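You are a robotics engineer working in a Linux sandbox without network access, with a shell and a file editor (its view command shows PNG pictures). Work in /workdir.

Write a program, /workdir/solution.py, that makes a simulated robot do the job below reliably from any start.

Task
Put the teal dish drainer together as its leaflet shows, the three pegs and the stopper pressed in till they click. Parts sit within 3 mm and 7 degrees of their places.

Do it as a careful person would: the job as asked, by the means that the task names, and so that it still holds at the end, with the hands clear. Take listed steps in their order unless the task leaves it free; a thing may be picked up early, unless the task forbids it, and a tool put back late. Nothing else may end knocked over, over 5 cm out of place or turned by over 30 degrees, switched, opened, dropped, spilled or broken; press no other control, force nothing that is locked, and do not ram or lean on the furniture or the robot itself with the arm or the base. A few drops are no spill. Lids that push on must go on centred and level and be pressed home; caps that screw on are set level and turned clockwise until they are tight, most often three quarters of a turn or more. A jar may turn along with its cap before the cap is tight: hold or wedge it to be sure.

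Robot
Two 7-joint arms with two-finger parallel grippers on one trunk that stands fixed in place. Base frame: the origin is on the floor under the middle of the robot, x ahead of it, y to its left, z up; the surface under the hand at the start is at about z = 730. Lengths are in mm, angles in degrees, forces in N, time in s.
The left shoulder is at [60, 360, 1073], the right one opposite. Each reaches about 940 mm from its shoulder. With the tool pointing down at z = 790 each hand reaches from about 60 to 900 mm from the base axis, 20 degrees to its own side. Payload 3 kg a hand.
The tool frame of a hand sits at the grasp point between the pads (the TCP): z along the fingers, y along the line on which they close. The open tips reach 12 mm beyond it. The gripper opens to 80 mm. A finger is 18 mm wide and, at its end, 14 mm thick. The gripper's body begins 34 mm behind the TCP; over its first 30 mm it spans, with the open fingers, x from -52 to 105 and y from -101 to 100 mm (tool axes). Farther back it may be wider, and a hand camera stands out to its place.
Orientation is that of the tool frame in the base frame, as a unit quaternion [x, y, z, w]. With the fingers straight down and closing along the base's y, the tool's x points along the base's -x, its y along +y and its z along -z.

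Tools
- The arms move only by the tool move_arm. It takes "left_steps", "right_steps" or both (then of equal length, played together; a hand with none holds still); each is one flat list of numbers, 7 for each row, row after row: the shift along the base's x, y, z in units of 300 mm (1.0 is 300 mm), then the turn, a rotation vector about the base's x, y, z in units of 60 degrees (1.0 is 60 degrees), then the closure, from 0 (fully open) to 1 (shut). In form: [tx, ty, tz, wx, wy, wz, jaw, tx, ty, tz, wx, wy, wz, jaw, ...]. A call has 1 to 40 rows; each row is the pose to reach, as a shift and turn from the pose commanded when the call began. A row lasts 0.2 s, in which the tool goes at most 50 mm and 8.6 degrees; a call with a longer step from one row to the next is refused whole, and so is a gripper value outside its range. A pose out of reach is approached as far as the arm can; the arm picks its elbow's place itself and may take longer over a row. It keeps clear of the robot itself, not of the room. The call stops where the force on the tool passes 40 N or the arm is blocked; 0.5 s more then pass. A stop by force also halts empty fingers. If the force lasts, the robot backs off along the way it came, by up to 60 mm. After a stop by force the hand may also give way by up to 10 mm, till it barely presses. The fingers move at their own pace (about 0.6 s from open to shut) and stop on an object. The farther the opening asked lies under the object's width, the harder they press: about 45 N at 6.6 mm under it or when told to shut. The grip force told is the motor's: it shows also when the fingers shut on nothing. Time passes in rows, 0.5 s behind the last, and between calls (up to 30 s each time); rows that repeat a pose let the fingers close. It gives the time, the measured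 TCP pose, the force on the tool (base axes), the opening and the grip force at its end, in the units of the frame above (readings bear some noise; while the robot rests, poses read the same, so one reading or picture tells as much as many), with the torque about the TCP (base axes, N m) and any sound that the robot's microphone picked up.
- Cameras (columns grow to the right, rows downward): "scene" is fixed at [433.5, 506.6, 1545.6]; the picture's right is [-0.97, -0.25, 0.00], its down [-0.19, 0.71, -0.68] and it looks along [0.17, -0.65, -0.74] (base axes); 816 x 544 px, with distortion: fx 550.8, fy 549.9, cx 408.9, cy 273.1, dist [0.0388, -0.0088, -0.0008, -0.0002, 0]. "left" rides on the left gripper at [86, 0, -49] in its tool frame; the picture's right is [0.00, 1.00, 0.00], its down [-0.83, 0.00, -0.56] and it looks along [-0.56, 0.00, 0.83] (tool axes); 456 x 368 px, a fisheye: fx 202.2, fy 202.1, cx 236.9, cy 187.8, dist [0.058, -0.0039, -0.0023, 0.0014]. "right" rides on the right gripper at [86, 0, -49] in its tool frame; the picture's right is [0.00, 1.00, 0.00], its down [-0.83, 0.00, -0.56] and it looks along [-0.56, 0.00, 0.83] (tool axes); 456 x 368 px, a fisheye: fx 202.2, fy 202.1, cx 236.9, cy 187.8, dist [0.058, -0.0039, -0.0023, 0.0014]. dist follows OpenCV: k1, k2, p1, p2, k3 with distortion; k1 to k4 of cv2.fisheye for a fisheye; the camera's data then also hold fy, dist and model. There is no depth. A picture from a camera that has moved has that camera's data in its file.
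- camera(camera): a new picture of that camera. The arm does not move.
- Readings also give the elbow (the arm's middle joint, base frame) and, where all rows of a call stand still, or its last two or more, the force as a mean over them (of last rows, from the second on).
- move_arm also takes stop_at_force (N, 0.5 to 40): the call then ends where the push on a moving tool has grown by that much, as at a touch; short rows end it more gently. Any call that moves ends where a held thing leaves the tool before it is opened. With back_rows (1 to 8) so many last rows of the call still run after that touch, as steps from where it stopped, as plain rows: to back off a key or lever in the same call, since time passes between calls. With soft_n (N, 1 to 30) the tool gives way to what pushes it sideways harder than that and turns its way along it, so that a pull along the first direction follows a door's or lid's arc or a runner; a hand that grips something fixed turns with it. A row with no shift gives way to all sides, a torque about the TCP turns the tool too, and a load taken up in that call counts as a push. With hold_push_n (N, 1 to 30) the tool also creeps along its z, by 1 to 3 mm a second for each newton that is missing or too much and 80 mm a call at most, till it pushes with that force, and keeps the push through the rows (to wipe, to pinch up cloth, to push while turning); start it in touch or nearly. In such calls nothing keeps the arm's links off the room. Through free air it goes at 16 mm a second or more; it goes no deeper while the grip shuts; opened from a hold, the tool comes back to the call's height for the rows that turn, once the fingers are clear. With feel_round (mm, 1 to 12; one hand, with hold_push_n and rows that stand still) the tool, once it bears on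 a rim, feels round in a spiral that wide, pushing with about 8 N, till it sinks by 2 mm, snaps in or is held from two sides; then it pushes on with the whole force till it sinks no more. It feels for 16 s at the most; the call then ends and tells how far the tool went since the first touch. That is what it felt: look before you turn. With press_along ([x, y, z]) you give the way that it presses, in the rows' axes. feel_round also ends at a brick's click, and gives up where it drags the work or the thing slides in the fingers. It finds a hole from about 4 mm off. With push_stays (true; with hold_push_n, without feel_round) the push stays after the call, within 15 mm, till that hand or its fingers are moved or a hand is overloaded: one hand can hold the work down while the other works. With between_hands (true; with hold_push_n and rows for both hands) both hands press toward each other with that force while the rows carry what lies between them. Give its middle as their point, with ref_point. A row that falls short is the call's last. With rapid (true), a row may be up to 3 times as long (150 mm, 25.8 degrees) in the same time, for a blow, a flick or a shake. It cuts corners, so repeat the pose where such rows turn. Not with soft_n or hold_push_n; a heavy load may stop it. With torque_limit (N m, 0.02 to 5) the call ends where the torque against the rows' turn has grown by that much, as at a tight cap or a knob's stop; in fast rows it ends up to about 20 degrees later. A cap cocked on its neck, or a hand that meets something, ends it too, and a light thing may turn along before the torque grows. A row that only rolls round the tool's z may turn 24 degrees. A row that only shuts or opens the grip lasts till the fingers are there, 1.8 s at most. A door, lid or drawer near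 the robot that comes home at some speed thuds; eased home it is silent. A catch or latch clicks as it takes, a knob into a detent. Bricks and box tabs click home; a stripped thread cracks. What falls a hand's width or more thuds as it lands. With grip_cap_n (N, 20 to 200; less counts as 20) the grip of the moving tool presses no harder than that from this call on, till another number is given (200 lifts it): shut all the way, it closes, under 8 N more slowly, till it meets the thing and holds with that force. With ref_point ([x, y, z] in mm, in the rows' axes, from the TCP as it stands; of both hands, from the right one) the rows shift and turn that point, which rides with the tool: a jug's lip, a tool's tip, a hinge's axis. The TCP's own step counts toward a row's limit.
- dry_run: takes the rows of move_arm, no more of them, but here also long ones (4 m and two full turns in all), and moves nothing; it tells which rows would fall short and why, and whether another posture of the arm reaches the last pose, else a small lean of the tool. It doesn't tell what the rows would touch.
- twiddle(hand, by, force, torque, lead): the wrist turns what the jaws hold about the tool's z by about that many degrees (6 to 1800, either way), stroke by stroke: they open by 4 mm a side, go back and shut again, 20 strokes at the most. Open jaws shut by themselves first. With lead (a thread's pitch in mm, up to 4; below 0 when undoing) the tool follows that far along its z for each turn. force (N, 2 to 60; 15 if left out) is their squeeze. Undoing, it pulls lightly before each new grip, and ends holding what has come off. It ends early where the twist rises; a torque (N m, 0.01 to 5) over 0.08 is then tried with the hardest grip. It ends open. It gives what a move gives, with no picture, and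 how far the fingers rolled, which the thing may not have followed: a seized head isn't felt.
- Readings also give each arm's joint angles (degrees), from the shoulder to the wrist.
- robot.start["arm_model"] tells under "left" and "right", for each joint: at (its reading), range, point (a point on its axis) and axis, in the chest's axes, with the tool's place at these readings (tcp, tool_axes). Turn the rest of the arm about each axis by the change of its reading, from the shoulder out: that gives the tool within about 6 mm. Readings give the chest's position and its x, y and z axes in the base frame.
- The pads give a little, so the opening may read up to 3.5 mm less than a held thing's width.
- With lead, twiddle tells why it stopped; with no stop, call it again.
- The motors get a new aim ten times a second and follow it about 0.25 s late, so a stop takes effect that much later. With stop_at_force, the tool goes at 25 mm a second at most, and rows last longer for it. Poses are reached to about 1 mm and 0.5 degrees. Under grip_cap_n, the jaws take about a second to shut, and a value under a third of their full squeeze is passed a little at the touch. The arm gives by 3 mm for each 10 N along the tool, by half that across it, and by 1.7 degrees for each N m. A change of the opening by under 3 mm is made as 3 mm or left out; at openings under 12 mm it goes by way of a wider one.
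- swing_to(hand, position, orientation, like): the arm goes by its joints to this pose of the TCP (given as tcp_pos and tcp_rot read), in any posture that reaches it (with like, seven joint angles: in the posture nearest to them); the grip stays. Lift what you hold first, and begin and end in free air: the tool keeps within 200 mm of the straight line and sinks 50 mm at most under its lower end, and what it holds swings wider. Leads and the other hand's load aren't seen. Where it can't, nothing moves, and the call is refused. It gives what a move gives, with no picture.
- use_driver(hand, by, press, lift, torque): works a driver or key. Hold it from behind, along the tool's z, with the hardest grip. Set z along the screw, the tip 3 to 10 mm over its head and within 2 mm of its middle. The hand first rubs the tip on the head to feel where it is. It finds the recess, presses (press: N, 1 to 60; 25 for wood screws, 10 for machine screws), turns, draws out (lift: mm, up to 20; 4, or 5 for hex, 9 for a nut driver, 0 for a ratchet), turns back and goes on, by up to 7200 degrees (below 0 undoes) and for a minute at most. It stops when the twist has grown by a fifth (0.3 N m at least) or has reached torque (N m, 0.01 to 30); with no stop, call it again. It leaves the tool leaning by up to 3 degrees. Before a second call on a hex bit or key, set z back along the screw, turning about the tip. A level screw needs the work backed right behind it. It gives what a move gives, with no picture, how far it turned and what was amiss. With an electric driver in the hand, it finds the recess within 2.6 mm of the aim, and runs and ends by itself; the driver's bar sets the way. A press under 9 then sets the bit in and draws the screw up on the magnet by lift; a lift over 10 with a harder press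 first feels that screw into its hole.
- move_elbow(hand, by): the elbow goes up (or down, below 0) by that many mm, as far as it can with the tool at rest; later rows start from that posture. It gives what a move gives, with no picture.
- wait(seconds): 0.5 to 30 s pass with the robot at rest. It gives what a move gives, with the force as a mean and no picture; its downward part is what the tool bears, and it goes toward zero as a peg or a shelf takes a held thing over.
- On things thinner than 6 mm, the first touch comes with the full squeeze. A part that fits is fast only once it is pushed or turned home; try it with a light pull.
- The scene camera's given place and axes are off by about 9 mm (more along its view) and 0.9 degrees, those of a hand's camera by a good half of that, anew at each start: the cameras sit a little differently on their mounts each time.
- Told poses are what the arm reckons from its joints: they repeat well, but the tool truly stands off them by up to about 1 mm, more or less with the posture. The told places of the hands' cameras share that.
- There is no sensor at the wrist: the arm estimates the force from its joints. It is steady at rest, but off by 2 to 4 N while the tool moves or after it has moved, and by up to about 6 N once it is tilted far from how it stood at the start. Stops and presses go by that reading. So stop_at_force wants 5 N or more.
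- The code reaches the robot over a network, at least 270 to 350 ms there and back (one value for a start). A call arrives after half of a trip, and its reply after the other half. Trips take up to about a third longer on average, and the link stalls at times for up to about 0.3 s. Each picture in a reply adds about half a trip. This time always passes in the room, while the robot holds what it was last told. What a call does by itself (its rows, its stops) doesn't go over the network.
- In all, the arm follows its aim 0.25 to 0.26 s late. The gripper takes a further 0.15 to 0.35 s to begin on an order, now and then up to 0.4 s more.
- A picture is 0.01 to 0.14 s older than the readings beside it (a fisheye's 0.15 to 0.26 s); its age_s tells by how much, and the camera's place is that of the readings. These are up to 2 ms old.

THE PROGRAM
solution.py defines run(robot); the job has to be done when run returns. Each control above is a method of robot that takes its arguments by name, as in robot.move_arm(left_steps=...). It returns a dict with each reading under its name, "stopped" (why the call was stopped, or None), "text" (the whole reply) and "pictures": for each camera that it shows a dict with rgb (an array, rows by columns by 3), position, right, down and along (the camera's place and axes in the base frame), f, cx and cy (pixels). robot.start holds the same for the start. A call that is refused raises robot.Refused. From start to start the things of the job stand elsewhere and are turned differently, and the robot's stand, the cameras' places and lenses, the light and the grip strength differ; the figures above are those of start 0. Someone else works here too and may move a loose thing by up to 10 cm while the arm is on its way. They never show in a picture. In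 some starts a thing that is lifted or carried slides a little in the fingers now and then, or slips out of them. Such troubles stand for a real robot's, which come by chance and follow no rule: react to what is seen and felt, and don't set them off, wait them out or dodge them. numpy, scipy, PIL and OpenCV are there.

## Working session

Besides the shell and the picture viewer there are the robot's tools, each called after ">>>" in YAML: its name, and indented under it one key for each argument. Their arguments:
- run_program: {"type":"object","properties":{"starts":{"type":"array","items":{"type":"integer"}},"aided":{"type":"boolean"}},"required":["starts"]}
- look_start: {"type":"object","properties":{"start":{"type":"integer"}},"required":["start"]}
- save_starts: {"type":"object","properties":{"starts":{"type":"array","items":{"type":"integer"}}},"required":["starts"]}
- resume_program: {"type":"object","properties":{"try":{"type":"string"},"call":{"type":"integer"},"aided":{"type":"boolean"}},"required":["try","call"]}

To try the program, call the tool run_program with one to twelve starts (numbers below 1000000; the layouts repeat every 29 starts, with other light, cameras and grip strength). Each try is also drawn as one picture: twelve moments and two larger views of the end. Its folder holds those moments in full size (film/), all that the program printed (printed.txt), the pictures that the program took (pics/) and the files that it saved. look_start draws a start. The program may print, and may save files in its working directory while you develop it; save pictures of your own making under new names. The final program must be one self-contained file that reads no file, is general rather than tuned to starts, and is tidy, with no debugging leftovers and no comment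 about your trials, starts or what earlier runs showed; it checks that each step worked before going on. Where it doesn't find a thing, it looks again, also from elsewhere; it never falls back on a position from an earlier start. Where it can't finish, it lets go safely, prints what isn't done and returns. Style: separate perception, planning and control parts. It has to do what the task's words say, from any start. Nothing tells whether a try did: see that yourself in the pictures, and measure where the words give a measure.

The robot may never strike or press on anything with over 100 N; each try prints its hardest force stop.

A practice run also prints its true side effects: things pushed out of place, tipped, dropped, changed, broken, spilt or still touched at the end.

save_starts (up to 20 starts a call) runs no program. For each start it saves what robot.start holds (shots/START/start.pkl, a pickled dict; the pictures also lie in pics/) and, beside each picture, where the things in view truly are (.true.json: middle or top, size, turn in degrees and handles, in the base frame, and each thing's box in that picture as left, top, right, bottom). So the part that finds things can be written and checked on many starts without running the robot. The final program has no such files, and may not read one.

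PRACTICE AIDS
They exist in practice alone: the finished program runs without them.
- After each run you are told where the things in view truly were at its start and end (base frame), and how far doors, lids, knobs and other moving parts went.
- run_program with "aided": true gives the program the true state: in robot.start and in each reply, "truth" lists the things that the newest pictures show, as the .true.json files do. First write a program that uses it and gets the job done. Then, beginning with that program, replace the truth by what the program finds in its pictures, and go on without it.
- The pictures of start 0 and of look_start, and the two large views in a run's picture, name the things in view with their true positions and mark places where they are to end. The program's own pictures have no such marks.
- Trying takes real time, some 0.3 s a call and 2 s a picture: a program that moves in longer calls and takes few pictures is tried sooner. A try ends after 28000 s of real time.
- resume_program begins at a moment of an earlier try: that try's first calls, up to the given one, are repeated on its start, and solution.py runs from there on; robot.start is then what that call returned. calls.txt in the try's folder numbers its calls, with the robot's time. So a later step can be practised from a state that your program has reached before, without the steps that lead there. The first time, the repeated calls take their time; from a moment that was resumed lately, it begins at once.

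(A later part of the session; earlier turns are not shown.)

```bash
cd /workdir && cat -n src/e_plan.py | sed -n 280,545p
```

```text
   280	    def setting(self, side, kind, grip, seat, yaw_before):
   281	        """The best turn about its z axis for a held part to go into a seat: the cost, and that turn."""
   282	        ways = []
   283	        for spin in np.arange(0, 360, 180 if kind.period else 15):
   284	            tool = seat @ turn("z", spin) @ grip
   285	            cost = self.cost(side, tool, kind.handling.width + 1)
   286	            ways.append((cost + abs(heading(side, tool)[0] - yaw_before) / 150 if np.isfinite(cost) else cost, spin))
   287	        return min(ways)
   288	
   289	
   290	def transfers(world, parts, host, seat):
   291	    """The ways to bring one of the parts into a seat: easy upright ones first, then the others by their cost."""
   292	    judge, found = Judge(Relief(world)), []
   293	    cleared = Judge(Relief(world, parts)) if parts[0].stray else judge
   294	    for leans, limit in (((0,), EASY), ((-10, 10, -20, 20, -30, 30), np.inf)):
   295	        for part in parts:
   296	            for cost, side, grip, opening in judge.takings(part.kind, part.pose, leans):
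   297	                more, spin = cleared.setting(side, part.kind, grip, host.pose @ seat, heading(side, part.pose @ grip)[0])
   298	                found.append(Transfer(cost + more, side, part, grip, opening, seat @ turn("z", spin)))
   299	        found.sort(key=lambda transfer: transfer.cost)
   300	        while found and found[0].cost < limit:
   301	            yield found.pop(0)
   302	
   303	
   304	def pinch_frames(kind, pose, skews):
   305	    """The grips that close more or less level across a part that lies at a pose: cost, grip, width and swing."""
   306	    up, spins = pose[2, :3], np.arange(0, 360 if kind.period else 180, kind.period or 15)
   307	    for x, z, axis, width in kind.pinches:
   308	        for spin, way in itertools.product(spins if x or axis != "z" else (0,), (-1, 1)):
   309	            turned = turn("z", spin)
   310	            point, closing = carry(turned, (x, 0, z)), way * turned[:3, "xyz".index(axis)]
   311	            if abs(up @ closing) > 0.4:
   312	                continue
   313	            down = unit((up @ closing) * closing - up)
   314	            upright = frame(point, np.column_stack([np.cross(closing, down), closing, down]))
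   315	            for lean, skew in itertools.product((0, -15, 15, -30, 30, -45, 45), skews):
   316	                cost = 8 * abs(up @ closing) + abs(lean) / 15 + abs(skew) / 8
   317	                yield cost, upright @ turn("y", lean), width, frame(point) @ turn(up, skew) @ frame(-point)
   318	
   319	
   320	def pinchings(judge, cleared, part, pose, skews=(0,)):
   321	    """The feasible ways to pinch a part that lies at a pose. `cleared` judges without the part, as the fingers
   322	    also need room to close. Fingers that come askew turn the part as they close, which needs room too."""
   323	    def rating(side, tool, opening, width):
   324	        cost = judge.cost(side, tool, opening)
   325	        return cost if np.isfinite(cost) and cleared.relief.room(carry(tool, hand_points(width)[0]), 1.0) else np.inf
   326	
   327	    for cost, deepest, width, swing in pinch_frames(part.kind, pose, skews):
   328	        askew = not np.allclose(swing, np.eye(4))
   329	        if askew and not cleared.relief.room(carry(pose @ swing, part.kind.shape.skin), -3):
   330	            continue
   331	        for side, gape in itertools.product(SIDES, (36, 24) if askew else (22, 12, 6)):
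   332	            opening, best = min(80, width + gape), None
   333	            for back in np.arange(11.5, -0.1, -1 if width > 10 else -0.5):
   334	                grip = deepest @ shift(z=-back)
   335	                more = rating(side, pose @ swing @ grip, opening, width)
   336	                if np.isinf(more):
   337	                    break
   338	                way = Pinch(cost + more + back / 2 + 10 / gape, side, part, grip, opening, width, swing)
   339	                best = way if not best or way.cost < best.cost else best
   340	            if best:
   341	                yield best
   342	
   343	
   344	def pinches(world, part):
   345	    """The ways to pick a free-lying part up, the best first."""
   346	    judge, cleared = Judge(Relief(world)), Judge(Relief(world, [part]))
   347	    ways = list(pinchings(judge, cleared, part, part.pose)) or list(pinchings(judge, cleared, part, part.pose, SKEWS))
   348	    ways += [Pinch(cost, side, part, grip, opening, part.kind.handling.width, np.eye(4))
   349	             for cost, side, grip, opening in judge.takings(part.kind, part.pose, (0, -20, 20))]
   350	    return sorted(ways, key=lambda way: way.cost)
   351	
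   352	
   353	def hands_clear(grip, opening, other_grip, other_opening):
   354	    """Whether two hands can come to their grips on one part, and leave them."""
   355	    hand, points = hand_shape(round(opening)), np.vstack(hand_points(round(other_opening)))
   356	    return not any(hand.touches(carry(shift(z=back) @ inverse(grip) @ other_grip @ shift(z=-other_back), points), 3)
   357	                   for back, other_back in ((0, 0), (0, 15), (0, 35), (15, 0), (35, 0)))
   358	
   359	
   360	def meetings(side, grip, other_grip):
   361	    """The part's poses at which one hand can pass it to the other, each from its own side: cost and pose."""
   362	    inward = unit(grip[:3, 2] - other_grip[:3, 2])
   363	    middle = -grip[:3, 2] - other_grip[:3, 2] + 0.2 * grip[:3, 0]
   364	    top = unit(middle - (middle @ inward) * inward)
   365	    across = -SIDES[side] * inward
   366	    axes = np.array([np.cross(across, top), across, top])
   367	    for yaw, roll in itertools.product((0, -30, 30), (0, -30, 30)):
   368	        pose = frame(MEETING) @ turn("z", yaw) @ turn("y", roll) @ frame(axes=axes)
   369	        tools = {side: pose @ grip, other(side): pose @ other_grip}
   370	        cost = sum(strain(hand, tool) + heading(hand, tool)[1] / 100 for hand, tool in tools.items())
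   371	        if np.isfinite(cost) and arm_gap(*(forearm_spheres(*pair) for pair in tools.items())) > ARM_GAP:
   372	            yield cost + (abs(yaw) + abs(roll)) / 100, pose
   373	
   374	
   375	def rescues(world, ways, host, seat):
   376	    """The ways to follow one of the ways to pinch a part with a transfer by the other hand."""
   377	    cleared = Judge(Relief(world, [way.part for way in ways[:1]]))
   378	    for pinch in ways[:60]:
   379	        kind, taker, found = pinch.part.kind, other(pinch.side), []
   380	        for cost, grip in grips(kind, (0,)):
   381	            more, spin = cleared.setting(taker, kind, grip, host.pose @ seat, 0)
   382	            for opening in kind.handling.openings if np.isfinite(more) else ():
   383	                if hands_clear(pinch.grip, pinch.width + 10, grip, opening):
   384	                    transfer = Transfer(cost + more - opening / 10, taker, pinch.part, grip, opening, seat @ turn("z", spin))
   385	                    found += [(transfer.cost + strained, Rescue(pinch, meeting, transfer))
   386	                              for strained, meeting in meetings(pinch.side, pinch.grip, grip)]
   387	                    break
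   388	        yield from (rescue for _, rescue in sorted(found, key=lambda pair: pair[0])[:3])
   389	
   390	
   391	def can_be_brought(world, part, host, seat):
   392	    """Whether a part, were it in the world too, could be brought into a seat by one hand or by both."""
   393	    world = copy.copy(world)
   394	    world.things = world.things + [part]
   395	    return any(transfers(world, [part], host, seat)) or any(rescues(world, pinches(world, part), host, seat))
   396	
   397	
   398	def thumbs(world, part):
   399	    """The ways to set the shut fingertips on top of a part, the best first: side and the tool's pose in its frame."""
   400	    judge, ways = Judge(Relief(world, [part])), []
   401	    for side, spin in itertools.product(SIDES, range(0, 360, 15)):
   402	        touch = tool_pose((0, 0, part.kind.height + FINGERTIP), spin)
   403	        tool = part.pose @ touch
   404	        cost = judge.cost(side, tool, 0) + heading(side, tool)[1] / 200 + gap(tool, rest_pose(side)) / 300
   405	        ways.append((cost, side, touch))
   406	    return [(side, touch) for cost, side, touch in sorted(ways, key=lambda way: way[0]) if np.isfinite(cost)]
   407	
   408	
   409	def free_spots(world, side, part, grip, stance):
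   410	    """Poses at which a held part can be set down on the table, tilted as in `stance`, the roomiest first."""
   411	    judge, kind, tipped = Judge(Relief(world, [part])), part.kind, frame(axes=stance[:3, :3])
   412	    points = np.vstack([kind.shape.corners, carry(grip @ shift(z=1.5), hand_points(80)[0])])
   413	    tipped = frame(-carry(tipped, (0, 0, kind.height / 2)) * [1, 1, 0] - carry(tipped, points)[:, 2].min() * UP) @ tipped
   414	    heights = judge.relief.grown[1]
   415	    room = np.minimum(ndimage.distance_transform_edt(heights < TABLE + 40),
   416	                      ndimage.distance_transform_edt(heights < TABLE + 3) + 50).clip(max=135)
   417	    places = grid(np.arange(420, 760, 30), np.arange(-400, 401, 32))
   418	    for x, y in sorted(places, key=lambda at: np.hypot(at[0] - 550, at[1]) / 12 - room[tuple(judge.relief.cells(at))]):
   419	        for yaw in range(0, 360, 45):
   420	            pose = level(x, y, TABLE, yaw) @ tipped
   421	            if judge.relief.room(carry(pose, kind.shape.skin) + UP, 0) == MARGINS[-1]:
   422	                if judge.cost(side, pose @ grip, 80) < 5:
   423	                    yield pose
   424	
   425	
   426	def slide(start, goal, stride):
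   427	    """The level poses on a straight slide from one to another."""
   428	    yaw = wrap(yaw_of(goal) - yaw_of(start))
   429	    count = int((gap(start, goal) + 1.5 * abs(yaw)) / stride) + 1
   430	    return [frame(share * (goal - start)[:3, 3]) @ start @ turn("z", share * yaw)
   431	            for share in np.arange(1, count + 1) / count]
   432	
   433	
   434	def touches(footing, half_length, top, turning):
   435	    """The ways to set the fingertips on a part that lies along a footing's x axis: cost, side, the tool's pose
   436	    on the footing, and opening. Open fingers in line with the part can turn it; shut ones reach farther."""
   437	    ways = [(abs(lean) / 25 + abs(offset) / 25, side, offset, spin, lean, DRAG_OPENING)
   438	            for side, offset, spin, lean in itertools.product(SIDES, (0, -30, 30), (-90, 90), range(-35, 36, 7))
   439	            if abs(offset) + 42 < half_length]
   440	    for side, offset, askew in itertools.product(() if turning else SIDES, (0, -35, 35, -65, 65), ASKEW):
   441	        x, y = carry(inverse(footing), SHOULDERS[side])[:2]
   442	        spin = np.degrees(np.arctan2(-y, offset - x)) + askew
   443	        for lean in (14, 26, -14, -26, -35, -43) if abs(offset) + 10 < half_length else ():
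   444	            cost = 1 + abs(lean) / 25 + abs(offset) / 40 + abs(askew) / 50
   445	            ways.append((cost, side, offset, spin + 180 * (lean < 0), lean, 0))
   446	    for cost, side, offset, spin, lean, opening in sorted(ways):
   447	        tip = shift(-9 * np.sign(lean), 0, -FINGERTIP)
   448	        yield cost, side, tool_pose((offset, 0, top), spin, lean) @ tip, opening
   449	
   450	
   451	class Dragging:
   452	    """Plans how to slide a low part to where a hand can take it easily. One that would roll goes lengthways."""
   453	    STEP, TURN, FARTHEST = 20.0, 15.0, 7.0
   454	    MOVES = [(x, y, 0) for x in (-1, 0, 1) for y in (-1, 0, 1) if x or y] + [(0, 0, -1), (0, 0, 1)]
   455	
   456	    def __init__(self, world, part):
   457	        self.part, self.judge = part, Judge(Relief(world, [part]))
   458	        skin, lying_down = part.kind.shape.skin, abs(part.pose[2, 2]) < 0.7 and part.kind not in (RAIL, DIVIDER)
   459	        along = part.pose[:2, 2 if lying_down else 0]
   460	        self.start = level(*carry(part.pose, (0, 0, part.kind.height / 2))[:2], TABLE, np.degrees(np.arctan2(*along[::-1])))
   461	        self.lie = inverse(self.start) @ part.pose
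   462	        self.points = carry(self.lie, skin)
   463	        self.size = self.points[:, 0].max(), self.points[np.hypot(*self.points[:, :2].T) < 12, 2].max(initial=0)
   464	        self.moves = [(-1, 0, 0), (1, 0, 0)] if lying_down and not part.kind.period else self.MOVES
   465	
   466	    def footing(self, node):
   467	        return self.start @ level(self.STEP * node[0], self.STEP * node[1], 0, self.TURN * node[2])
   468	
   469	    def room(self, footing):
   470	        on_table = 380 < footing[0, 3] < 950 and abs(footing[1, 3]) < 420
   471	        return self.judge.relief.room(carry(footing, self.points), -3) if on_table else 0
   472	
   473	    def ease(self, footing):
   474	        """The least cost of taking the part up from there."""
   475	        judge, pose = self.judge, footing @ self.lie
   476	        costs = [way[0] for way in judge.takings(self.part.kind, pose, (0,))]
   477	        return min(costs or [way.cost for way in pinchings(judge, judge, self.part, pose)], default=np.inf)
   478	
   479	    def stretch(self, start, goal):
   480	        """The ways to make one straight slide."""
   481	        way = slide(start, goal, 14)
   482	        if min(map(self.room, way)) >= min(4, max(1, self.room(start))):
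   483	            for cost, side, touch, opening in touches(start, *self.size, abs(wrap(yaw_of(goal) - yaw_of(start))) > 1):
   484	                costs = (self.judge.cost(side, footing @ touch, opening) for footing in [start] + way[::-1])
   485	                if all(map(np.isfinite, costs)):
   486	                    cost += self.judge.cost(side, start @ touch, opening)
   487	                    yield Drag(cost, side, self.part, inverse(self.lie), touch, opening, goal)
   488	
   489	    def search(self):
   490	        """The cheapest way over a lattice of footings: its cost, and its footings after the first."""
   491	        best, frontier, done = (np.inf, []), [(0, [(0, 0, 0)])], set()
   492	        while frontier and frontier[0][0] < min(self.FARTHEST, best[0] - 3):
   493	            cost, nodes = heapq.heappop(frontier)
   494	            footing = self.footing(nodes[-1])
   495	            if nodes[-1] in done or len(nodes) > 1 and not any(self.stretch(self.footing(nodes[-2]), footing)):
   496	                continue
   497	            done.add(nodes[-1])
   498	            if len(nodes) > 1 and self.room(footing) >= 8 and (total := cost + 2 * self.ease(footing)) < best[0]:
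   499	                best = total, [self.footing(node) for node in nodes[1:]]
   500	            for move in self.moves:
   501	                price = 0.3 * np.hypot(*move[:2]) + 0.6 * abs(move[2]) + 1 / max(self.room(footing), 1)
   502	                heapq.heappush(frontier, (cost + price, nodes + [tuple(np.add(nodes[-1], move))]))
   503	        return best
   504	
   505	
   506	def drags(world, parts):
   507	    """The ways to make the first stretch of the easiest slide of one of the parts, the best first."""
   508	    planners = [Dragging(world, part) for part in parts if part.top < TABLE + 60]
   509	    for (_, footings), planner in sorted(((each.search(), each) for each in planners), key=lambda pair: pair[0][0]):
   510	        for goal in footings[::-1]:
   511	            if ways := sorted(planner.stretch(planner.start, goal), key=lambda drag: drag.cost):
   512	                return ways
   513	    return []
   514	
   515	
   516	def aimed(target, yaw, lean, distance, below_axis=0.0):
   517	    """The tool's pose at which its camera has the target that far off, some degrees under its axis."""
   518	    camera = tool_pose((0, 0, 0), yaw, lean) @ CAMERA
   519	    sight = (camera @ turn("x", -below_axis))[:3, 2]
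   520	    return tool_pose(np.asarray(target) - distance * sight - camera[:3, 3], yaw, lean)
   521	
   522	
   523	def viewpoints(side, kind, pose, holder, world, relief):
   524	    """Poses from which a hand's camera sees a part from the side while the other hand, at the pose
   525	    `holder`, holds it. The best come first."""
   526	    middle = carry(pose, (0, 0, 0.4 * kind.height))
   527	    blockers = [(hand_shape(round(kind.handling.width)), holder)] + world.bodies()
   528	    other_arm, found = arm_spheres(other(side), holder), []
   529	    tilts = (8, -12), (25, -2)
   530	    for yaw, (lean, below_axis), distance in itertools.product(range(0, 360, 15), tilts, (270, 320, 380)):
   531	        tool = aimed(middle, yaw, lean, distance, below_axis)
   532	        cost = strain(side, tool)
   533	        if np.isinf(cost) or arm_gap(arm_spheres(side, tool), other_arm) < ARM_GAP + 10:
   534	            continue
   535	        if relief.room(carry(tool, np.vstack(hand_points(80))), 20) == MARGINS[-1]:
   536	            eye = (tool @ CAMERA)[:3, 3]
   537	            points = carry(pose, kind.shape.shown(carry(inverse(pose), eye))[:, :3])
   538	            seen = 1 - hidden(eye, points, blockers, 1).mean()
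   539	            sideways = min(0.85, abs(unit((eye - middle)[:2]) @ holder[:2, 1]))
   540	            found.append((cost + distance / 100 - 4 * seen - 3 * sideways, tool))
   541	    return [tool for _, tool in sorted(found, key=lambda pair: pair[0])]
   542	
   543	
```

```bash
cd /workdir && cat -n src/f_rig.py
```

```text
     1	# ======================================================================================================
     2	# Control: the arms, grippers and cameras
     3	# ======================================================================================================
     4	
     5	REST_JOINTS = (-5, -26, -5, 148, 0, 58, -8)
     6	
     7	
     8	class Trouble(Exception):
     9	    """Something is not as it was expected to be."""
    10	
    11	
    12	class Rig:
    13	    """The robot, commanded in poses. Each move starts from the pose that the arm tells, so that what it
    14	    fell short by before is made good."""
    15	
    16	    def __init__(self, robot):
    17	        self.robot, self.readings = robot, robot.start
    18	        self.openings = {side: self.width(side) for side in SIDES}
    19	        self.clicked = False
    20	        self.forget_mounts()
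    21	
    22	    def forget_mounts(self):
    23	        self.mounts = {side: Estimate(np.eye(4), 6, 0.6) for side in SIDES}
    24	
    25	    def pose(self, side):
    26	        axes = Rotation.from_quat(self.readings[f"{side}_tcp_rot"]).as_matrix()
    27	        return frame(self.readings[f"{side}_tcp_pos"], axes)
    28	
    29	    def width(self, side):
    30	        return self.readings[f"{side}_grip_width"]
    31	
    32	    def spheres(self, side):
    33	        return arm_spheres(side, self.pose(side))
    34	
    35	    def listen(self, reply):
    36	        """Keeps track of whether a catch has snapped shut, and has not popped open again."""
    37	        heard = str(reply.get("heard"))
    38	        self.clicked = (self.clicked or "snap" in heard) and "pop" not in heard
    39	
    40	    def look(self, side):
    41	        reply = self.robot.camera(camera=side)
    42	        self.listen(reply)
    43	        picture = reply["pictures"][side]
    44	        hands = [(hand_shape(round(self.width(hand)), hand == side), self.pose(hand)) for hand in SIDES]
    45	        return View(picture, self.mounts[side], hands)
    46	
    47	    def rows(self, side, poses):
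    48	        here, jaw = self.pose(side), np.clip(1 - self.openings[side] / 80, 0, 1)
    49	        rows, turned = [], np.zeros(3)
    50	        for pose in poses:
    51	            short = rotation_between(here, pose)
    52	            turned = min(short, short - 360 * unit(short), key=lambda way: np.linalg.norm(way - turned))
    53	            rows += [*(pose - here)[:3, 3] / 300, *turned / 60, jaw]
    54	        return {f"{side}_steps": [float(value) for value in rows]}
    55	
    56	    def play(self, side, poses, **options):
    57	        """Runs through the poses, one a row. Tells why the arm was stopped, if it was."""
    58	        for start in range(0, len(poses), 22):
    59	            self.readings = self.robot.move_arm(**self.rows(side, poses[start:start + 22]), **options)
    60	            self.listen(self.readings)
    61	            if "left the tool" in str(self.readings["stopped"]):
    62	                raise Trouble(f"a part slipped out of the {side} hand")
    63	            if self.readings["stopped"]:
    64	                return self.readings["stopped"]
    65	        return None
    66	
    67	    def path(self, side, corners, stride):
    68	        """The rows along straight moves from corner to corner, with a pause at each."""
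    69	        poses = []
    70	        for start, goal in itertools.pairwise([self.pose(side)] + list(corners)):
    71	            if gap(start, goal) > 0.01 or not poses:
    72	                poses += glide(side, start, goal, stride) + [goal]
    73	        return poses
    74	
    75	    def move(self, side, corners, stride=42.0):
    76	        """Moves through free air."""
    77	        stopped = self.play(side, self.path(side, corners, stride))
    78	        for _ in range(2):
    79	            if not stopped and 2 < gap(self.pose(side), corners[-1]) < 25:
    80	                stopped = self.play(side, self.path(side, corners[-1:], stride))
    81	        if stopped or gap(self.pose(side), corners[-1]) > 6:
    82	            raise Trouble(f"the {side} arm did not get through: {stopped or 'it fell short'}")
    83	
    84	    def feel(self, side, goal, stride=5.0, force=7.0):
    85	        """Moves slowly toward a pose. Tells whether the tool met something before it."""
    86	        start = self.pose(side)
    87	        lined_up = at_height(goal, start[2, 3]) if gap(at_height(goal, start[2, 3]), start) < 3 else start
    88	        return bool(self.play(side, glide(side, lined_up, goal, stride) + [goal], stop_at_force=force))
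    89	
    90	    def press(self, side, force, poses=None, **options):
    91	        """Pushes straight down with a force, where the tool is or along some poses."""
    92	        return self.play(side, poses or [self.pose(side)] * 8, hold_push_n=force, press_along=[0, 0, -1], **options)
    93	
    94	    def jaws(self, side, opening):
    95	        """Opens to a width, or shuts with full force at 0. A stop by force halts the fingers, so they try twice."""
    96	        if opening != self.openings[side]:
    97	            self.openings[side] = opening
    98	            if self.play(side, [self.pose(side)] * 5):
    99	                self.play(side, [self.pose(side)] * 5)
   100	
   101	    def straighten(self, side):
   102	        """Brings the elbow of a resting arm back on top; it wanders as the arm works."""
   103	        if np.abs(np.subtract(self.readings[f"{side}_joint angles"], REST_JOINTS)).max() > 30:
   104	            pose = rest_pose(side)
   105	            self.readings = self.robot.swing_to(hand=side, position=pose[:3, 3].tolist(), like=list(REST_JOINTS),
   106	                                                orientation=Rotation.from_matrix(pose[:3, :3]).as_quat().tolist())
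   107	
   108	    def reaches(self, side, poses):
   109	        """Asks the robot whether the arm could go through the poses."""
   110	        picked = [poses[k] for k in np.unique(np.linspace(0, len(poses) - 1, 40).round().astype(int))]
   111	        try:
   112	            return "every row is in reach" in self.robot.dry_run(**self.rows(side, picked))["text"]
   113	        except self.robot.Refused:
   114	            return False
   115	
   116	
```

```bash
cd /workdir && cat -n src/g_job.py | sed -n 1,240p
```

```text
     1	# ======================================================================================================
     2	# Control: the job
     3	# ======================================================================================================
     4	
     5	OVERVIEW = ((520, 180, 970), (600, 400, 970), (770, 330, 960), (780, 70, 950))
     6	AROUND_BASE = ((65, 10, 220), (0, 25, 260), (0, -20, 200), (-75, 10, 220), (-150, 0, 220))    # yaw, lean, distance
     7	LOWEST_LOOK, SWING_HEIGHT = 880.0, 940.0
     8	HOVER = 12.0
     9	ROUNDS = 10
    10	
    11	# Where a part is tried, one after the other, if it does not go in: along and across the fingers, and its yaw.
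    12	PROBES = ((0, 0, 0), (0, 0, 0), (1.1, 0, 0), (-1.1, 0, 0), (0, 0.9, 0), (0, -0.9, 0),
    13	          (1.5, 1.2, 0), (-1.5, -1.2, 0), (-1.5, 1.2, 0), (1.5, -1.2, 0))
    14	SLOT_PROBES = ((0, 0, 0), (0, 0, 0), (0, 0.5, 0), (0, -0.5, 0), (0, 0, 0.8), (0, 0, -0.8), (0, 1, 0), (0, -1, 0),
    15	               (0, 0.5, -1), (0, -0.5, 1), (0, -0.5, -1), (0, 0.5, 1), (0, 1.5, 0), (0, -1.5, 0))
    16	
    17	
    18	@dataclass
    19	class Load:
    20	    """A part in a hand."""
    21	    side: str
    22	    part: Thing
    23	    grip: np.ndarray            # the tool's pose in the part's frame, as last measured
    24	    width: float = None
    25	    anchor: np.ndarray = None   # the grip as it was taken, or as it was found after a slide
    26	    stance: np.ndarray = None   # the part's pose when the fingers closed on it
    27	
    28	
    29	class Assembly:
    30	    """Builds the drainer."""
    31	
    32	    def __init__(self, robot):
    33	        self.rig, self.world, self.load = Rig(robot), World(), None
    34	
    35	    # ---- Looking round
    36	
    37	    def tour(self, stations):
    38	        """Takes a picture at each of the poses that `stations` gives for a side, with one hand after the other."""
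    39	        views = []
    40	        for side in SIDES:
    41	            self.rig.jaws(side, 80)
    42	            for pose in stations(side):
    43	                if np.isfinite(strain(side, pose)):
    44	                    self.rig.move(side, [pose])
    45	                    views.append(self.rig.look(side))
    46	            self.rig.move(side, [rest_pose(side)])
    47	            self.rig.straighten(side)
    48	        return views
    49	
    50	    def survey(self, round_number):
    51	        """Looks at the whole table, from other places in each round, and finds out anew where everything is."""
    52	        for side in SIDES:
    53	            self.rest(side)
    54	        aside = (0, -1, 1)[round_number % 3]
    55	        views = self.tour(lambda side: [tool_pose((x - 30 * abs(aside), y * SIDES[side], z), 25 * aside)
    56	                                        for x, y, z in OVERVIEW])
    57	        guess = Chart(views).guesses(BASE.shape, BASE.cues, (0, 180), 1)[0]
    58	
    59	        def around_base(side):
    60	            poses = [aimed(guess[:3, 3], yaw * SIDES[side] + 15 * aside, lean, distance)
    61	                     for yaw, lean, distance in AROUND_BASE]
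    62	            return [at_height(pose, max(pose[2, 3], LOWEST_LOOK)) for pose in poses]
    63	
    64	        views += self.tour(around_base)
    65	        if not self.world.things:
    66	            pose, borne = calibrate(views, guess)
    67	            DEBUG.append(("calibrate", np.round(borne, 2), pose))
    68	            if min(borne, default=0) < BASE.sure:
    69	                self.rig.forget_mounts()
    70	                raise Trouble("the pictures of the base do not agree")
    71	            self.world.stock(pose)
    72	        self.world.update(views)
    73	
    74	    # ---- Moving about
    75	
    76	    def way(self, side, start, goal, opening, load=None, relief=None):
    77	        points = carry(inverse(load.grip), load.part.kind.shape.skin) if load else None
    78	        relief = relief or Relief(self.world, [load.part] if load else ())
    79	        return route(side, start, goal, relief, opening, self.rig.spheres(other(side)), points)
    80	
    81	    def feasible(self, side, corners):
    82	        return bool(corners) and self.rig.reaches(side, self.rig.path(side, corners, 42))
    83	
    84	    def travel(self, side, goal):
    85	        """Takes a hand up and across to straight above a pose, clear of everything."""
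    86	        load = self.load if self.load and self.load.side == side else None
    87	        corners = self.way(side, self.rig.pose(side), goal, self.rig.width(side), load)
    88	        if corners is None:
    89	            raise Trouble(f"the {side} hand has no free way")
    90	        self.rig.move(side, corners[:-1], 30 if load else 42)
    91	
    92	    def rest(self, side):
    93	        """Takes a hand out of the way. An arm that gets stuck in its posture is swung there by its joints."""
    94	        rig, here = self.rig, self.rig.pose(side)
    95	        if gap(here, rest_pose(side)) > 5:
    96	            high = at_height(here, max(here[2, 3], SWING_HEIGHT))
    97	            corners = self.world.things and self.way(side, high, rest_pose(side), rig.width(side))
    98	            stopped = rig.play(side, rig.path(side, corners or [high, rest_pose(side)], 42))
    99	            if stopped or rig.pose(side)[2, 3] < SWING_HEIGHT - 20:
   100	                raise Trouble(f"the {side} arm did not get out of the way: {stopped or 'it fell short'}")
   101	        rig.straighten(side)
   102	
   103	    def approach(self, side, goal, part, short=0):
   104	        """Moves slowly to a pose. Only its last `short` mm may be barred."""
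   105	        if gap(self.rig.pose(side), goal) > 1 and self.rig.feel(side, goal) and gap(self.rig.pose(side), goal) > short:
   106	            raise Trouble(f"the {side} hand met something on its way to the {part.kind.name}")
   107	
   108	    def come_over(self, side, part, tool, opening):
   109	        """Brings a hand over a part, looks whether it and its neighbours are still there, and comes to just
   110	        above the pose `tool` in its frame."""
   111	        rig = self.rig
   112	        rig.openings[side] = opening
   113	        self.travel(side, at_height(part.pose @ tool, part.top + 50))
   114	        self.approach(side, at_height(part.pose @ tool, part.top + 50), part)
   115	        view = rig.look(side)
   116	        if moved := self.world.moved(view) if self.world.track(part.root, [view]) else part:
   117	            raise Trouble(f"the {moved.kind.name} is not where it was")
   118	        self.approach(side, at_height(part.pose @ tool, part.top + 22), part)
   119	
   120	    # ---- Taking
   121	
   122	    def holds(self, load):
   123	        return abs(self.rig.width(load.side) - load.width + 0.8) < 1.9
   124	
   125	    def grasp(self, side, part, pose, width):
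   126	        """Shuts the fingers on a part that is at a pose, and gives it as a load. They centre it between them."""
   127	        rig, opening = self.rig, self.rig.openings[side]
   128	        grip = inverse(pose) @ rig.pose(side)
   129	        rig.jaws(side, 0)
   130	        load = Load(side, part, grip, width, grip, pose)
   131	        if not self.holds(load):
   132	            rig.jaws(side, opening)
   133	            raise Trouble(f"the fingers did not close on the {part.kind.name}")
   134	        return load
   135	
   136	    def take(self, side, part, grip, opening, width, swing=None):
   137	        """Picks a part up. For a pinch, which has a swing, the fingertips go down to what the part lies on."""
   138	        rig, swing, deeper = self.rig, np.eye(4) if swing is None else swing, 0 if swing is None else 2.5
   139	        self.come_over(side, part, swing @ grip, opening)
   140	        pose = part.pose @ swing
   141	        self.approach(side, raised(pose @ grip, -deeper), part, 2 * deeper)
   142	        across = (inverse(pose @ grip) @ rig.pose(side))[1, 3] * rig.pose(side)[:3, 1]
   143	        self.load = self.grasp(side, part, frame(across) @ pose, width)
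   144	        part.lose()
   145	        rig.move(side, [raised(rig.pose(side), 26)], 7)
   146	
   147	    def pinch(self, way):
   148	        self.take(way.side, way.part, way.grip, way.opening, way.width, way.swing)
   149	
   150	    def rescue(self, plan):
   151	        """Picks a fallen part up and passes it to the other hand, which takes it by its top."""
   152	        rig, transfer = self.rig, plan.transfer
   153	        giver, taker, part = plan.pinch.side, transfer.side, transfer.part
   154	        self.pinch(plan.pinch)
   155	        self.travel(giver, plan.meeting @ plan.pinch.grip)
   156	        rig.move(giver, [plan.meeting @ plan.pinch.grip])
   157	        rig.openings[taker] = transfer.opening
   158	        before = transfer.grip @ shift(z=-APPROACH)
   159	        self.travel(taker, plan.meeting @ before)
   160	        rig.move(taker, [plan.meeting @ before])
   161	        views = [rig.look(side) for side in SIDES]
   162	        pose, borne = tumble(views, part.kind, rig.pose(giver) @ inverse(self.load.grip), within=4, degrees=8)
   163	        DEBUG.append(("NOTE meet", round(borne, 2), inverse(plan.meeting) @ pose))
   164	        if borne < SURE or not self.holds(self.load):
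   165	            raise Trouble(f"the {part.kind.name} is not to be seen in the {giver} hand")
   166	        rig.move(taker, [pose @ before], 15)
   167	        self.approach(taker, pose @ transfer.grip, part)
   168	        self.load = self.grasp(taker, part, rig.pose(taker) @ inverse(transfer.grip), part.kind.handling.width)
   169	        self.load.stance = np.eye(4)
   170	        rig.jaws(giver, min(80, plan.pinch.width + 10))
   171	        rig.move(giver, [rig.pose(giver) @ shift(z=-2 * APPROACH)], 15)
   172	        self.rest(giver)
   173	
   174	    def drag(self, plan):
   175	        """Slides a part under the fingertips."""
   176	        rig, side, part = self.rig, plan.side, plan.part
   177	        self.come_over(side, part, plan.footing @ plan.touch, plan.opening)
   178	        start = part.pose @ plan.footing
   179	        rig.feel(side, raised(start @ plan.touch, -5), 2, 5)
   180	        rig.press(side, 8)
   181	        if abs((rig.pose(side) - start @ plan.touch)[2, 3]) > (8 if part.stray else 3.5):
   182	            raise Trouble(f"the fingertips did not land on the {part.kind.name}")
   183	        way = slide(start, plan.goal, 7) + [plan.goal] * 2
   184	        stopped = rig.press(side, 8, [footing @ plan.touch for footing in way])
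   185	        rig.move(side, [raised(rig.pose(side), 50)], 12)
   186	        views, turned = [rig.look(side)], wrap(yaw_of(plan.goal) - yaw_of(start))
   187	        for lag in () if stopped else (0, 0.5):
   188	            part.place = plan.goal @ turn("z", -lag * turned) @ inverse(plan.footing)
   189	            if self.world.track(part, views, 14):
   190	                return
   191	        raise Trouble(f"the {part.kind.name} did not follow the fingers")
   192	
   193	    # ---- Setting down
   194	
   195	    def post_observer(self):
   196	        """Brings the free hand to where it sees the held part from the side. Tells whether it did."""
   197	        load, side, relief = self.load, other(self.load.side), Relief(self.world)
   198	        holder = self.rig.pose(load.side)
   199	        self.rig.openings[side] = 80
   200	        for goal in viewpoints(side, load.part.kind, holder @ inverse(load.grip), holder, self.world, relief)[:8]:
   201	            corners = self.way(side, self.rig.pose(side), goal, 80, relief=relief)
   202	            if self.feasible(side, corners):
   203	                self.rig.move(side, corners)
   204	                return True
   205	        return False
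   206	
   207	    def measure(self, host, observed):
   208	        """Measures the held part and what it is to go into, in the same pictures."""
   209	        load, world, rig = self.load, self.world, self.rig
   210	        if not self.holds(load):
   211	            raise Trouble(f"the {load.part.kind.name} slipped out of the fingers")
   212	        tool = rig.pose(load.side)
   213	        views = [rig.look(side) for side in (load.side, other(load.side))[:1 + observed]]
   214	        held = [(load.part.kind.shape, tool @ inverse(load.grip))]
   215	        if not world.track(host.root, views, blockers=held):
   216	            raise Trouble(f"the {host.root.kind.name} is not where it was")
   217	        world.register(host, views, held)
   218	        load.grip, slid = world.held_pose(load.part, load.anchor, tool, views)
   219	        if slid:
   220	            load.anchor = load.grip
   221	
   222	    def set_in(self, host, goal, entry, clicks=False):
   223	        """Brings the held part to its place `goal` in a host, and feels it in. A part that is to click stops
   224	        a little short of it."""
   225	        load, rig = self.load, self.rig
   226	        side, kind = load.side, load.part.kind
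   227	        descent = [(entry + 7, 4, 7), (entry + 2.5, 3, 7), (max(entry - 9, -2), 1.6, 6)]    # height, stride, force
   228	        if entry > 7:
   229	            descent.append((-2, 2 if entry < 25 else 4, 8))
   230	
   231	        def tool_at(height, probe=(0, 0, 0)):
   232	            tool = raised(host.pose @ goal @ turn("z", probe[2]), height) @ load.grip
   233	            across = unit(tool[:3, 1] * [1, 1, 0])
   234	            return frame(probe[0] * np.cross(across, UP) + probe[1] * across) @ tool
   235	
   236	        def height_left():
   237	            return rig.pose(side)[2, 3] - tool_at(0)[2, 3]
   238	
   239	        self.travel(side, tool_at(entry + HOVER))
   240	        if rig.feel(side, tool_at(entry + HOVER)):
```

```bash
cd /workdir && cat -n src/g_job.py | sed -n 240,460p
```

```text
   240	        if rig.feel(side, tool_at(entry + HOVER)):
   241	            rig.move(side, [raised(rig.pose(side), HOVER)], 7)
   242	        observed, rig.clicked, barred = self.post_observer(), False, 0
   243	        for probe in SLOT_PROBES if kind is PARTITION else PROBES:
   244	            self.measure(host, observed)
   245	            for height, stride, force in descent:
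   246	                if rig.feel(side, tool_at(height, probe), stride, force):
   247	                    break
   248	            DEBUG.append(("touch", (round(height_left(), 1), (rig.pose(side) - tool_at(0, probe))[:2, 3].round(1)), np.eye(4)))
   249	            if height_left() < max(entry - (0.8 if clicks else 2.5), 3):
   250	                rig.press(side, 10)
   251	                DEBUG.append(("touch", ("p", round(height_left(), 1)), np.eye(4)))
   252	                if rig.clicked or height_left() < 3.3:
   253	                    return
   254	            barred += height_left() > entry + 4
   255	            rig.move(side, [raised(rig.pose(side), max(HOVER, entry + HOVER - height_left()))], 7)
   256	            if barred > 1:
   257	                raise Trouble(f"something is in the way of the {kind.name}")
   258	        raise Trouble(f"the {kind.name} does not go in")
   259	
   260	    def let_go(self, host, place):
   261	        load, rig = self.load, self.rig
   262	        rig.press(load.side, 2)
   263	        rig.jaws(load.side, min(80, load.width + load.part.kind.handling.release))
   264	        load.part.host, load.part.place, self.load = host, place, None
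   265	        rig.move(load.side, [at_height(rig.pose(load.side), load.part.top + above) for above in (20, 65)], 12)
   266	
   267	    def set_down(self, suits=None):
   268	        """Sets the held part on a free spot of the table; on one that suits, if there is such a test and spot."""
   269	        load, rig = self.load, self.rig
   270	        spots = list(itertools.islice(free_spots(self.world, load.side, load.part, load.grip, load.stance), 40))
   271	        for pose in itertools.chain(filter(suits, spots) if suits else (), spots):
   272	            if self.feasible(load.side, self.way(load.side, rig.pose(load.side), pose @ load.grip, load.width, load)):
   273	                self.travel(load.side, pose @ load.grip)
   274	                rig.feel(load.side, raised(pose @ load.grip, -3), 4)
   275	                return self.let_go(None, pose)
   276	        raise Trouble(f"there is no place to put the {load.part.kind.name} down")
   277	
   278	    def put_away(self):
   279	        """Puts what a hand still holds back into its block, or else on the table."""
   280	        load = self.load
   281	        if not load or not self.holds(load):
   282	            self.load = None
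   283	            return
   284	        self.rest(other(load.side))
   285	        if load.part.home and tilt_of(load.grip @ DOWN) < 45:
   286	            block, place = load.part.home
   287	            try:
   288	                self.set_in(block, place, block.kind.height - place[2, 3])
   289	                return self.let_go(block, place)
   290	            except Trouble as trouble:
   291	                print(f"The {load.part.kind.name} does not go back: {trouble}.")
   292	                self.rest(other(load.side))
   293	        self.set_down()
   294	
   295	    def press_home(self, part):
   296	        """Presses a part that stands in its seat with the shut fingertips, till it clicks."""
   297	        rig = self.rig
   298	        for side, touch in thumbs(self.world, part)[:10]:
   299	            if self.feasible(side, self.way(side, rig.pose(side), part.pose @ touch, 0)):
   300	                break
   301	        else:
   302	            raise Trouble(f"no hand can press the {part.kind.name}")
   303	        self.come_over(side, part, touch, 0)
   304	        rig.feel(side, raised(part.pose @ touch, -3), 1.6, 6)
   305	        height, rig.clicked = (rig.pose(side) - part.pose @ touch)[2, 3], False
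   306	        for force in (12, 22, 30, 30) if -2 < height < 5.5 else ():
   307	            if not rig.clicked:
   308	                rig.press(side, force, soft_n=2)
   309	        DEBUG.append((f"NOTE thumb {height:.1f} {rig.clicked}", "", np.eye(4)))
   310	        rig.move(side, [raised(rig.pose(side), 40)], 8)
   311	        part.clicked = rig.clicked
   312	        if not part.clicked:
   313	            part.lose()
   314	            raise Trouble(f"the {part.kind.name} did not click")
   315	
   316	    # ---- The steps
   317	
   318	    def choose_transfer(self, parts, host, seat):
   319	        """The best of the transfers that the arm can carry out from where it is."""
   320	        for transfer in itertools.islice(transfers(self.world, parts, host, seat), 25):
   321	            side, part = transfer.side, transfer.part
   322	            taking, setting = part.pose @ transfer.grip, host.pose @ transfer.goal @ transfer.grip
   323	            there = self.way(side, self.rig.pose(side), taking, transfer.opening)
   324	            back = there and self.way(side, taking, setting, part.kind.handling.width, Load(side, part, transfer.grip))
   325	            if back and self.feasible(side, there + back):
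   326	                return transfer
   327	        return None
   328	
   329	    def can_pinch(self, pinch, then=()):
   330	        there = self.way(pinch.side, self.rig.pose(pinch.side), pinch.part.pose @ pinch.swing @ pinch.grip, pinch.opening)
   331	        return bool(there) and self.feasible(pinch.side, there + [there[-2], *then])
   332	
   333	    def choose_rescue(self, ways, host, seat):
   334	        for plan in itertools.islice(rescues(self.world, ways, host, seat), 25):
   335	            transfer = plan.transfer
   336	            setting = raised(host.pose @ transfer.goal @ transfer.grip, 100)
   337	            if self.can_pinch(plan.pinch, [plan.meeting @ plan.pinch.grip]):
   338	                if self.feasible(transfer.side, [plan.meeting @ transfer.grip, setting]):
   339	                    return plan
   340	        return None
   341	
   342	    def move_into_the_open(self, ways, host, seat):
   343	        """Picks a part up in one of the ways, and sets it down where it can be taken for its seat.
   344	        Tells whether it did."""
   345	        pinch = next(filter(self.can_pinch, ways[:15]), None)
   346	        if pinch:
   347	            DEBUG.append(("plan", ("RELOCATE", pinch.side, round(pinch.cost, 1)), pinch.grip))
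   348	            self.pinch(pinch)
   349	            self.set_down(lambda pose: can_be_brought(self.world, Thing(pinch.part.kind, pose), host, seat))
   350	            self.rest(pinch.side)
   351	        return bool(pinch)
   352	
   353	    def bring_nearer(self, parts):
   354	        """Slides one of the parts to where it is easier to take. Tells whether it did."""
   355	        for plan in drags(self.world, parts)[:10]:
   356	            start = plan.part.pose @ plan.footing
   357	            there = self.way(plan.side, self.rig.pose(plan.side), start @ plan.touch, plan.opening)
   358	            if there and self.feasible(plan.side, there + [plan.goal @ plan.touch]):
   359	                DEBUG.append(("plan", ("DRAG", plan.side, round(plan.cost, 1), plan.opening, plan.goal[:2, 3].round()), plan.touch))
   360	                self.drag(plan)
   361	                self.rest(plan.side)
   362	                return True
   363	        return False
   364	
   365	    def fetch(self, parts, host, seat):
   366	        """Gets one of the parts into a hand, if need be after moving it. Gives the place in the host to which
   367	        that hand can bring it, or None if no hand gets at any of them."""
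   368	        kind, loose = parts[0].kind, [part for part in parts if part.host is None]
   369	        transfer = self.choose_transfer(parts, host, seat)
   370	        for _ in range(6):
   371	            if transfer and (transfer.cost < AWKWARD or kind is not RAIL) or not loose:
   372	                break
   373	            ways = pinches(self.world, loose[0]) if not transfer and (kind is not RAIL or loose[0].stray) else []
   374	            if plan := self.choose_rescue(ways, host, seat):
   375	                DEBUG.append(("plan", ("RESCUE", plan.pinch.side, round(plan.pinch.cost, 1), plan.pinch.opening), plan.pinch.grip))
   376	                self.rescue(plan)
   377	                return plan.transfer.goal
   378	            if not (self.move_into_the_open(ways, host, seat) or self.bring_nearer(loose)):
   379	                break
   380	            transfer = self.choose_transfer(parts, host, seat)
   381	        if transfer:
   382	            DEBUG.append(("plan", (kind.name, transfer.side, round(transfer.cost, 1)), transfer.grip))
   383	            self.take(transfer.side, transfer.part, transfer.grip, transfer.opening, kind.handling.width)
   384	        return transfer and transfer.goal
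   385	
   386	    def put_in(self, parts, host, seat):
   387	        """Brings one of the parts into a seat, one that has strayed if possible, and looks whether it stays
   388	        there. Gives that part."""
   389	        for some in [[part] for part in parts if part.stray] + [[part for part in parts if not part.stray]]:
   390	            if some and (goal := self.fetch(some, host, seat)) is not None:
   391	                break
   392	        else:
   393	            raise Trouble(f"no hand can get at the {parts[0].kind.name}")
   394	        rig = self.rig
   395	        side, part, handling = self.load.side, self.load.part, self.load.part.kind.handling
   396	        self.set_in(host, goal, handling.entry, handling.clicks)
   397	        if handling.clicks and not rig.clicked:
   398	            rig.press(side, 20)
   399	        self.let_go(host, goal)
   400	        views, part.clicked = [rig.look(side)], rig.clicked
   401	        self.rest(other(side))
   402	        self.rest(side)
   403	        if not self.world.track(host.root, views) or not (self.world.confirm(part, views) or part.clicked):
   404	            part.lose()
   405	            raise Trouble(f"the {part.kind.name} does not seem to sit in its place")
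   406	        return part
   407	
   408	    def build_in(self, kind, host, seat):
   409	        """Does one step."""
   410	        parts = [part for part in self.world.all(kind) if part.seat is None and not part.missing]
   411	        if not parts:
   412	            raise Trouble(f"no {kind.name} is to be seen")
   413	        part = next((part for part in parts if sits(kind, inverse(host.pose) @ part.pose, seat)), None)
   414	        if part:
   415	            part.host, part.place = host, level_under(inverse(host.pose) @ part.pose, seat[2, 3])
   416	        else:
   417	            part = self.put_in(parts, host, seat)
   418	        if kind.handling.clicks and not part.clicked:
   419	            self.press_home(part)
   420	        part.seat = seat
   421	        for side in SIDES:
   422	            self.rest(side)
   423	
   424	    def run(self):
   425	        """Works in rounds: a survey, then the steps that it shows to be open, till they are done or something
   426	        goes wrong. The job is done when a survey shows none."""
   427	        for round_number in range(ROUNDS):
   428	            try:
   429	                self.put_away()
   430	                self.survey(round_number)
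   431	                if not self.world.open_steps():
   432	                    print("The drainer is together.")
   433	                    return
   434	                while steps := self.world.open_steps():
   435	                    self.build_in(*steps[0])
   436	            except (Trouble, self.rig.robot.Refused) as trouble:
   437	                print(f"Looking again, as {trouble}.")
   438	        self.give_up()
   439	
   440	    def give_up(self):
   441	        try:
   442	            self.put_away()
   443	            for side in SIDES:
   444	                self.rest(side)
   445	        except (Trouble, self.rig.robot.Refused) as trouble:
   446	            print(f"The hands are not clear, as {trouble}.")
   447	        steps = self.world.open_steps() if self.world.things else STEPS
   448	        print("Not built in:", ", ".join(kind.name for kind, _, _ in steps) or "nothing, but the last check is open")
   449	
   450	
   451	def run(robot):
   452	    Assembly(robot).run()
```

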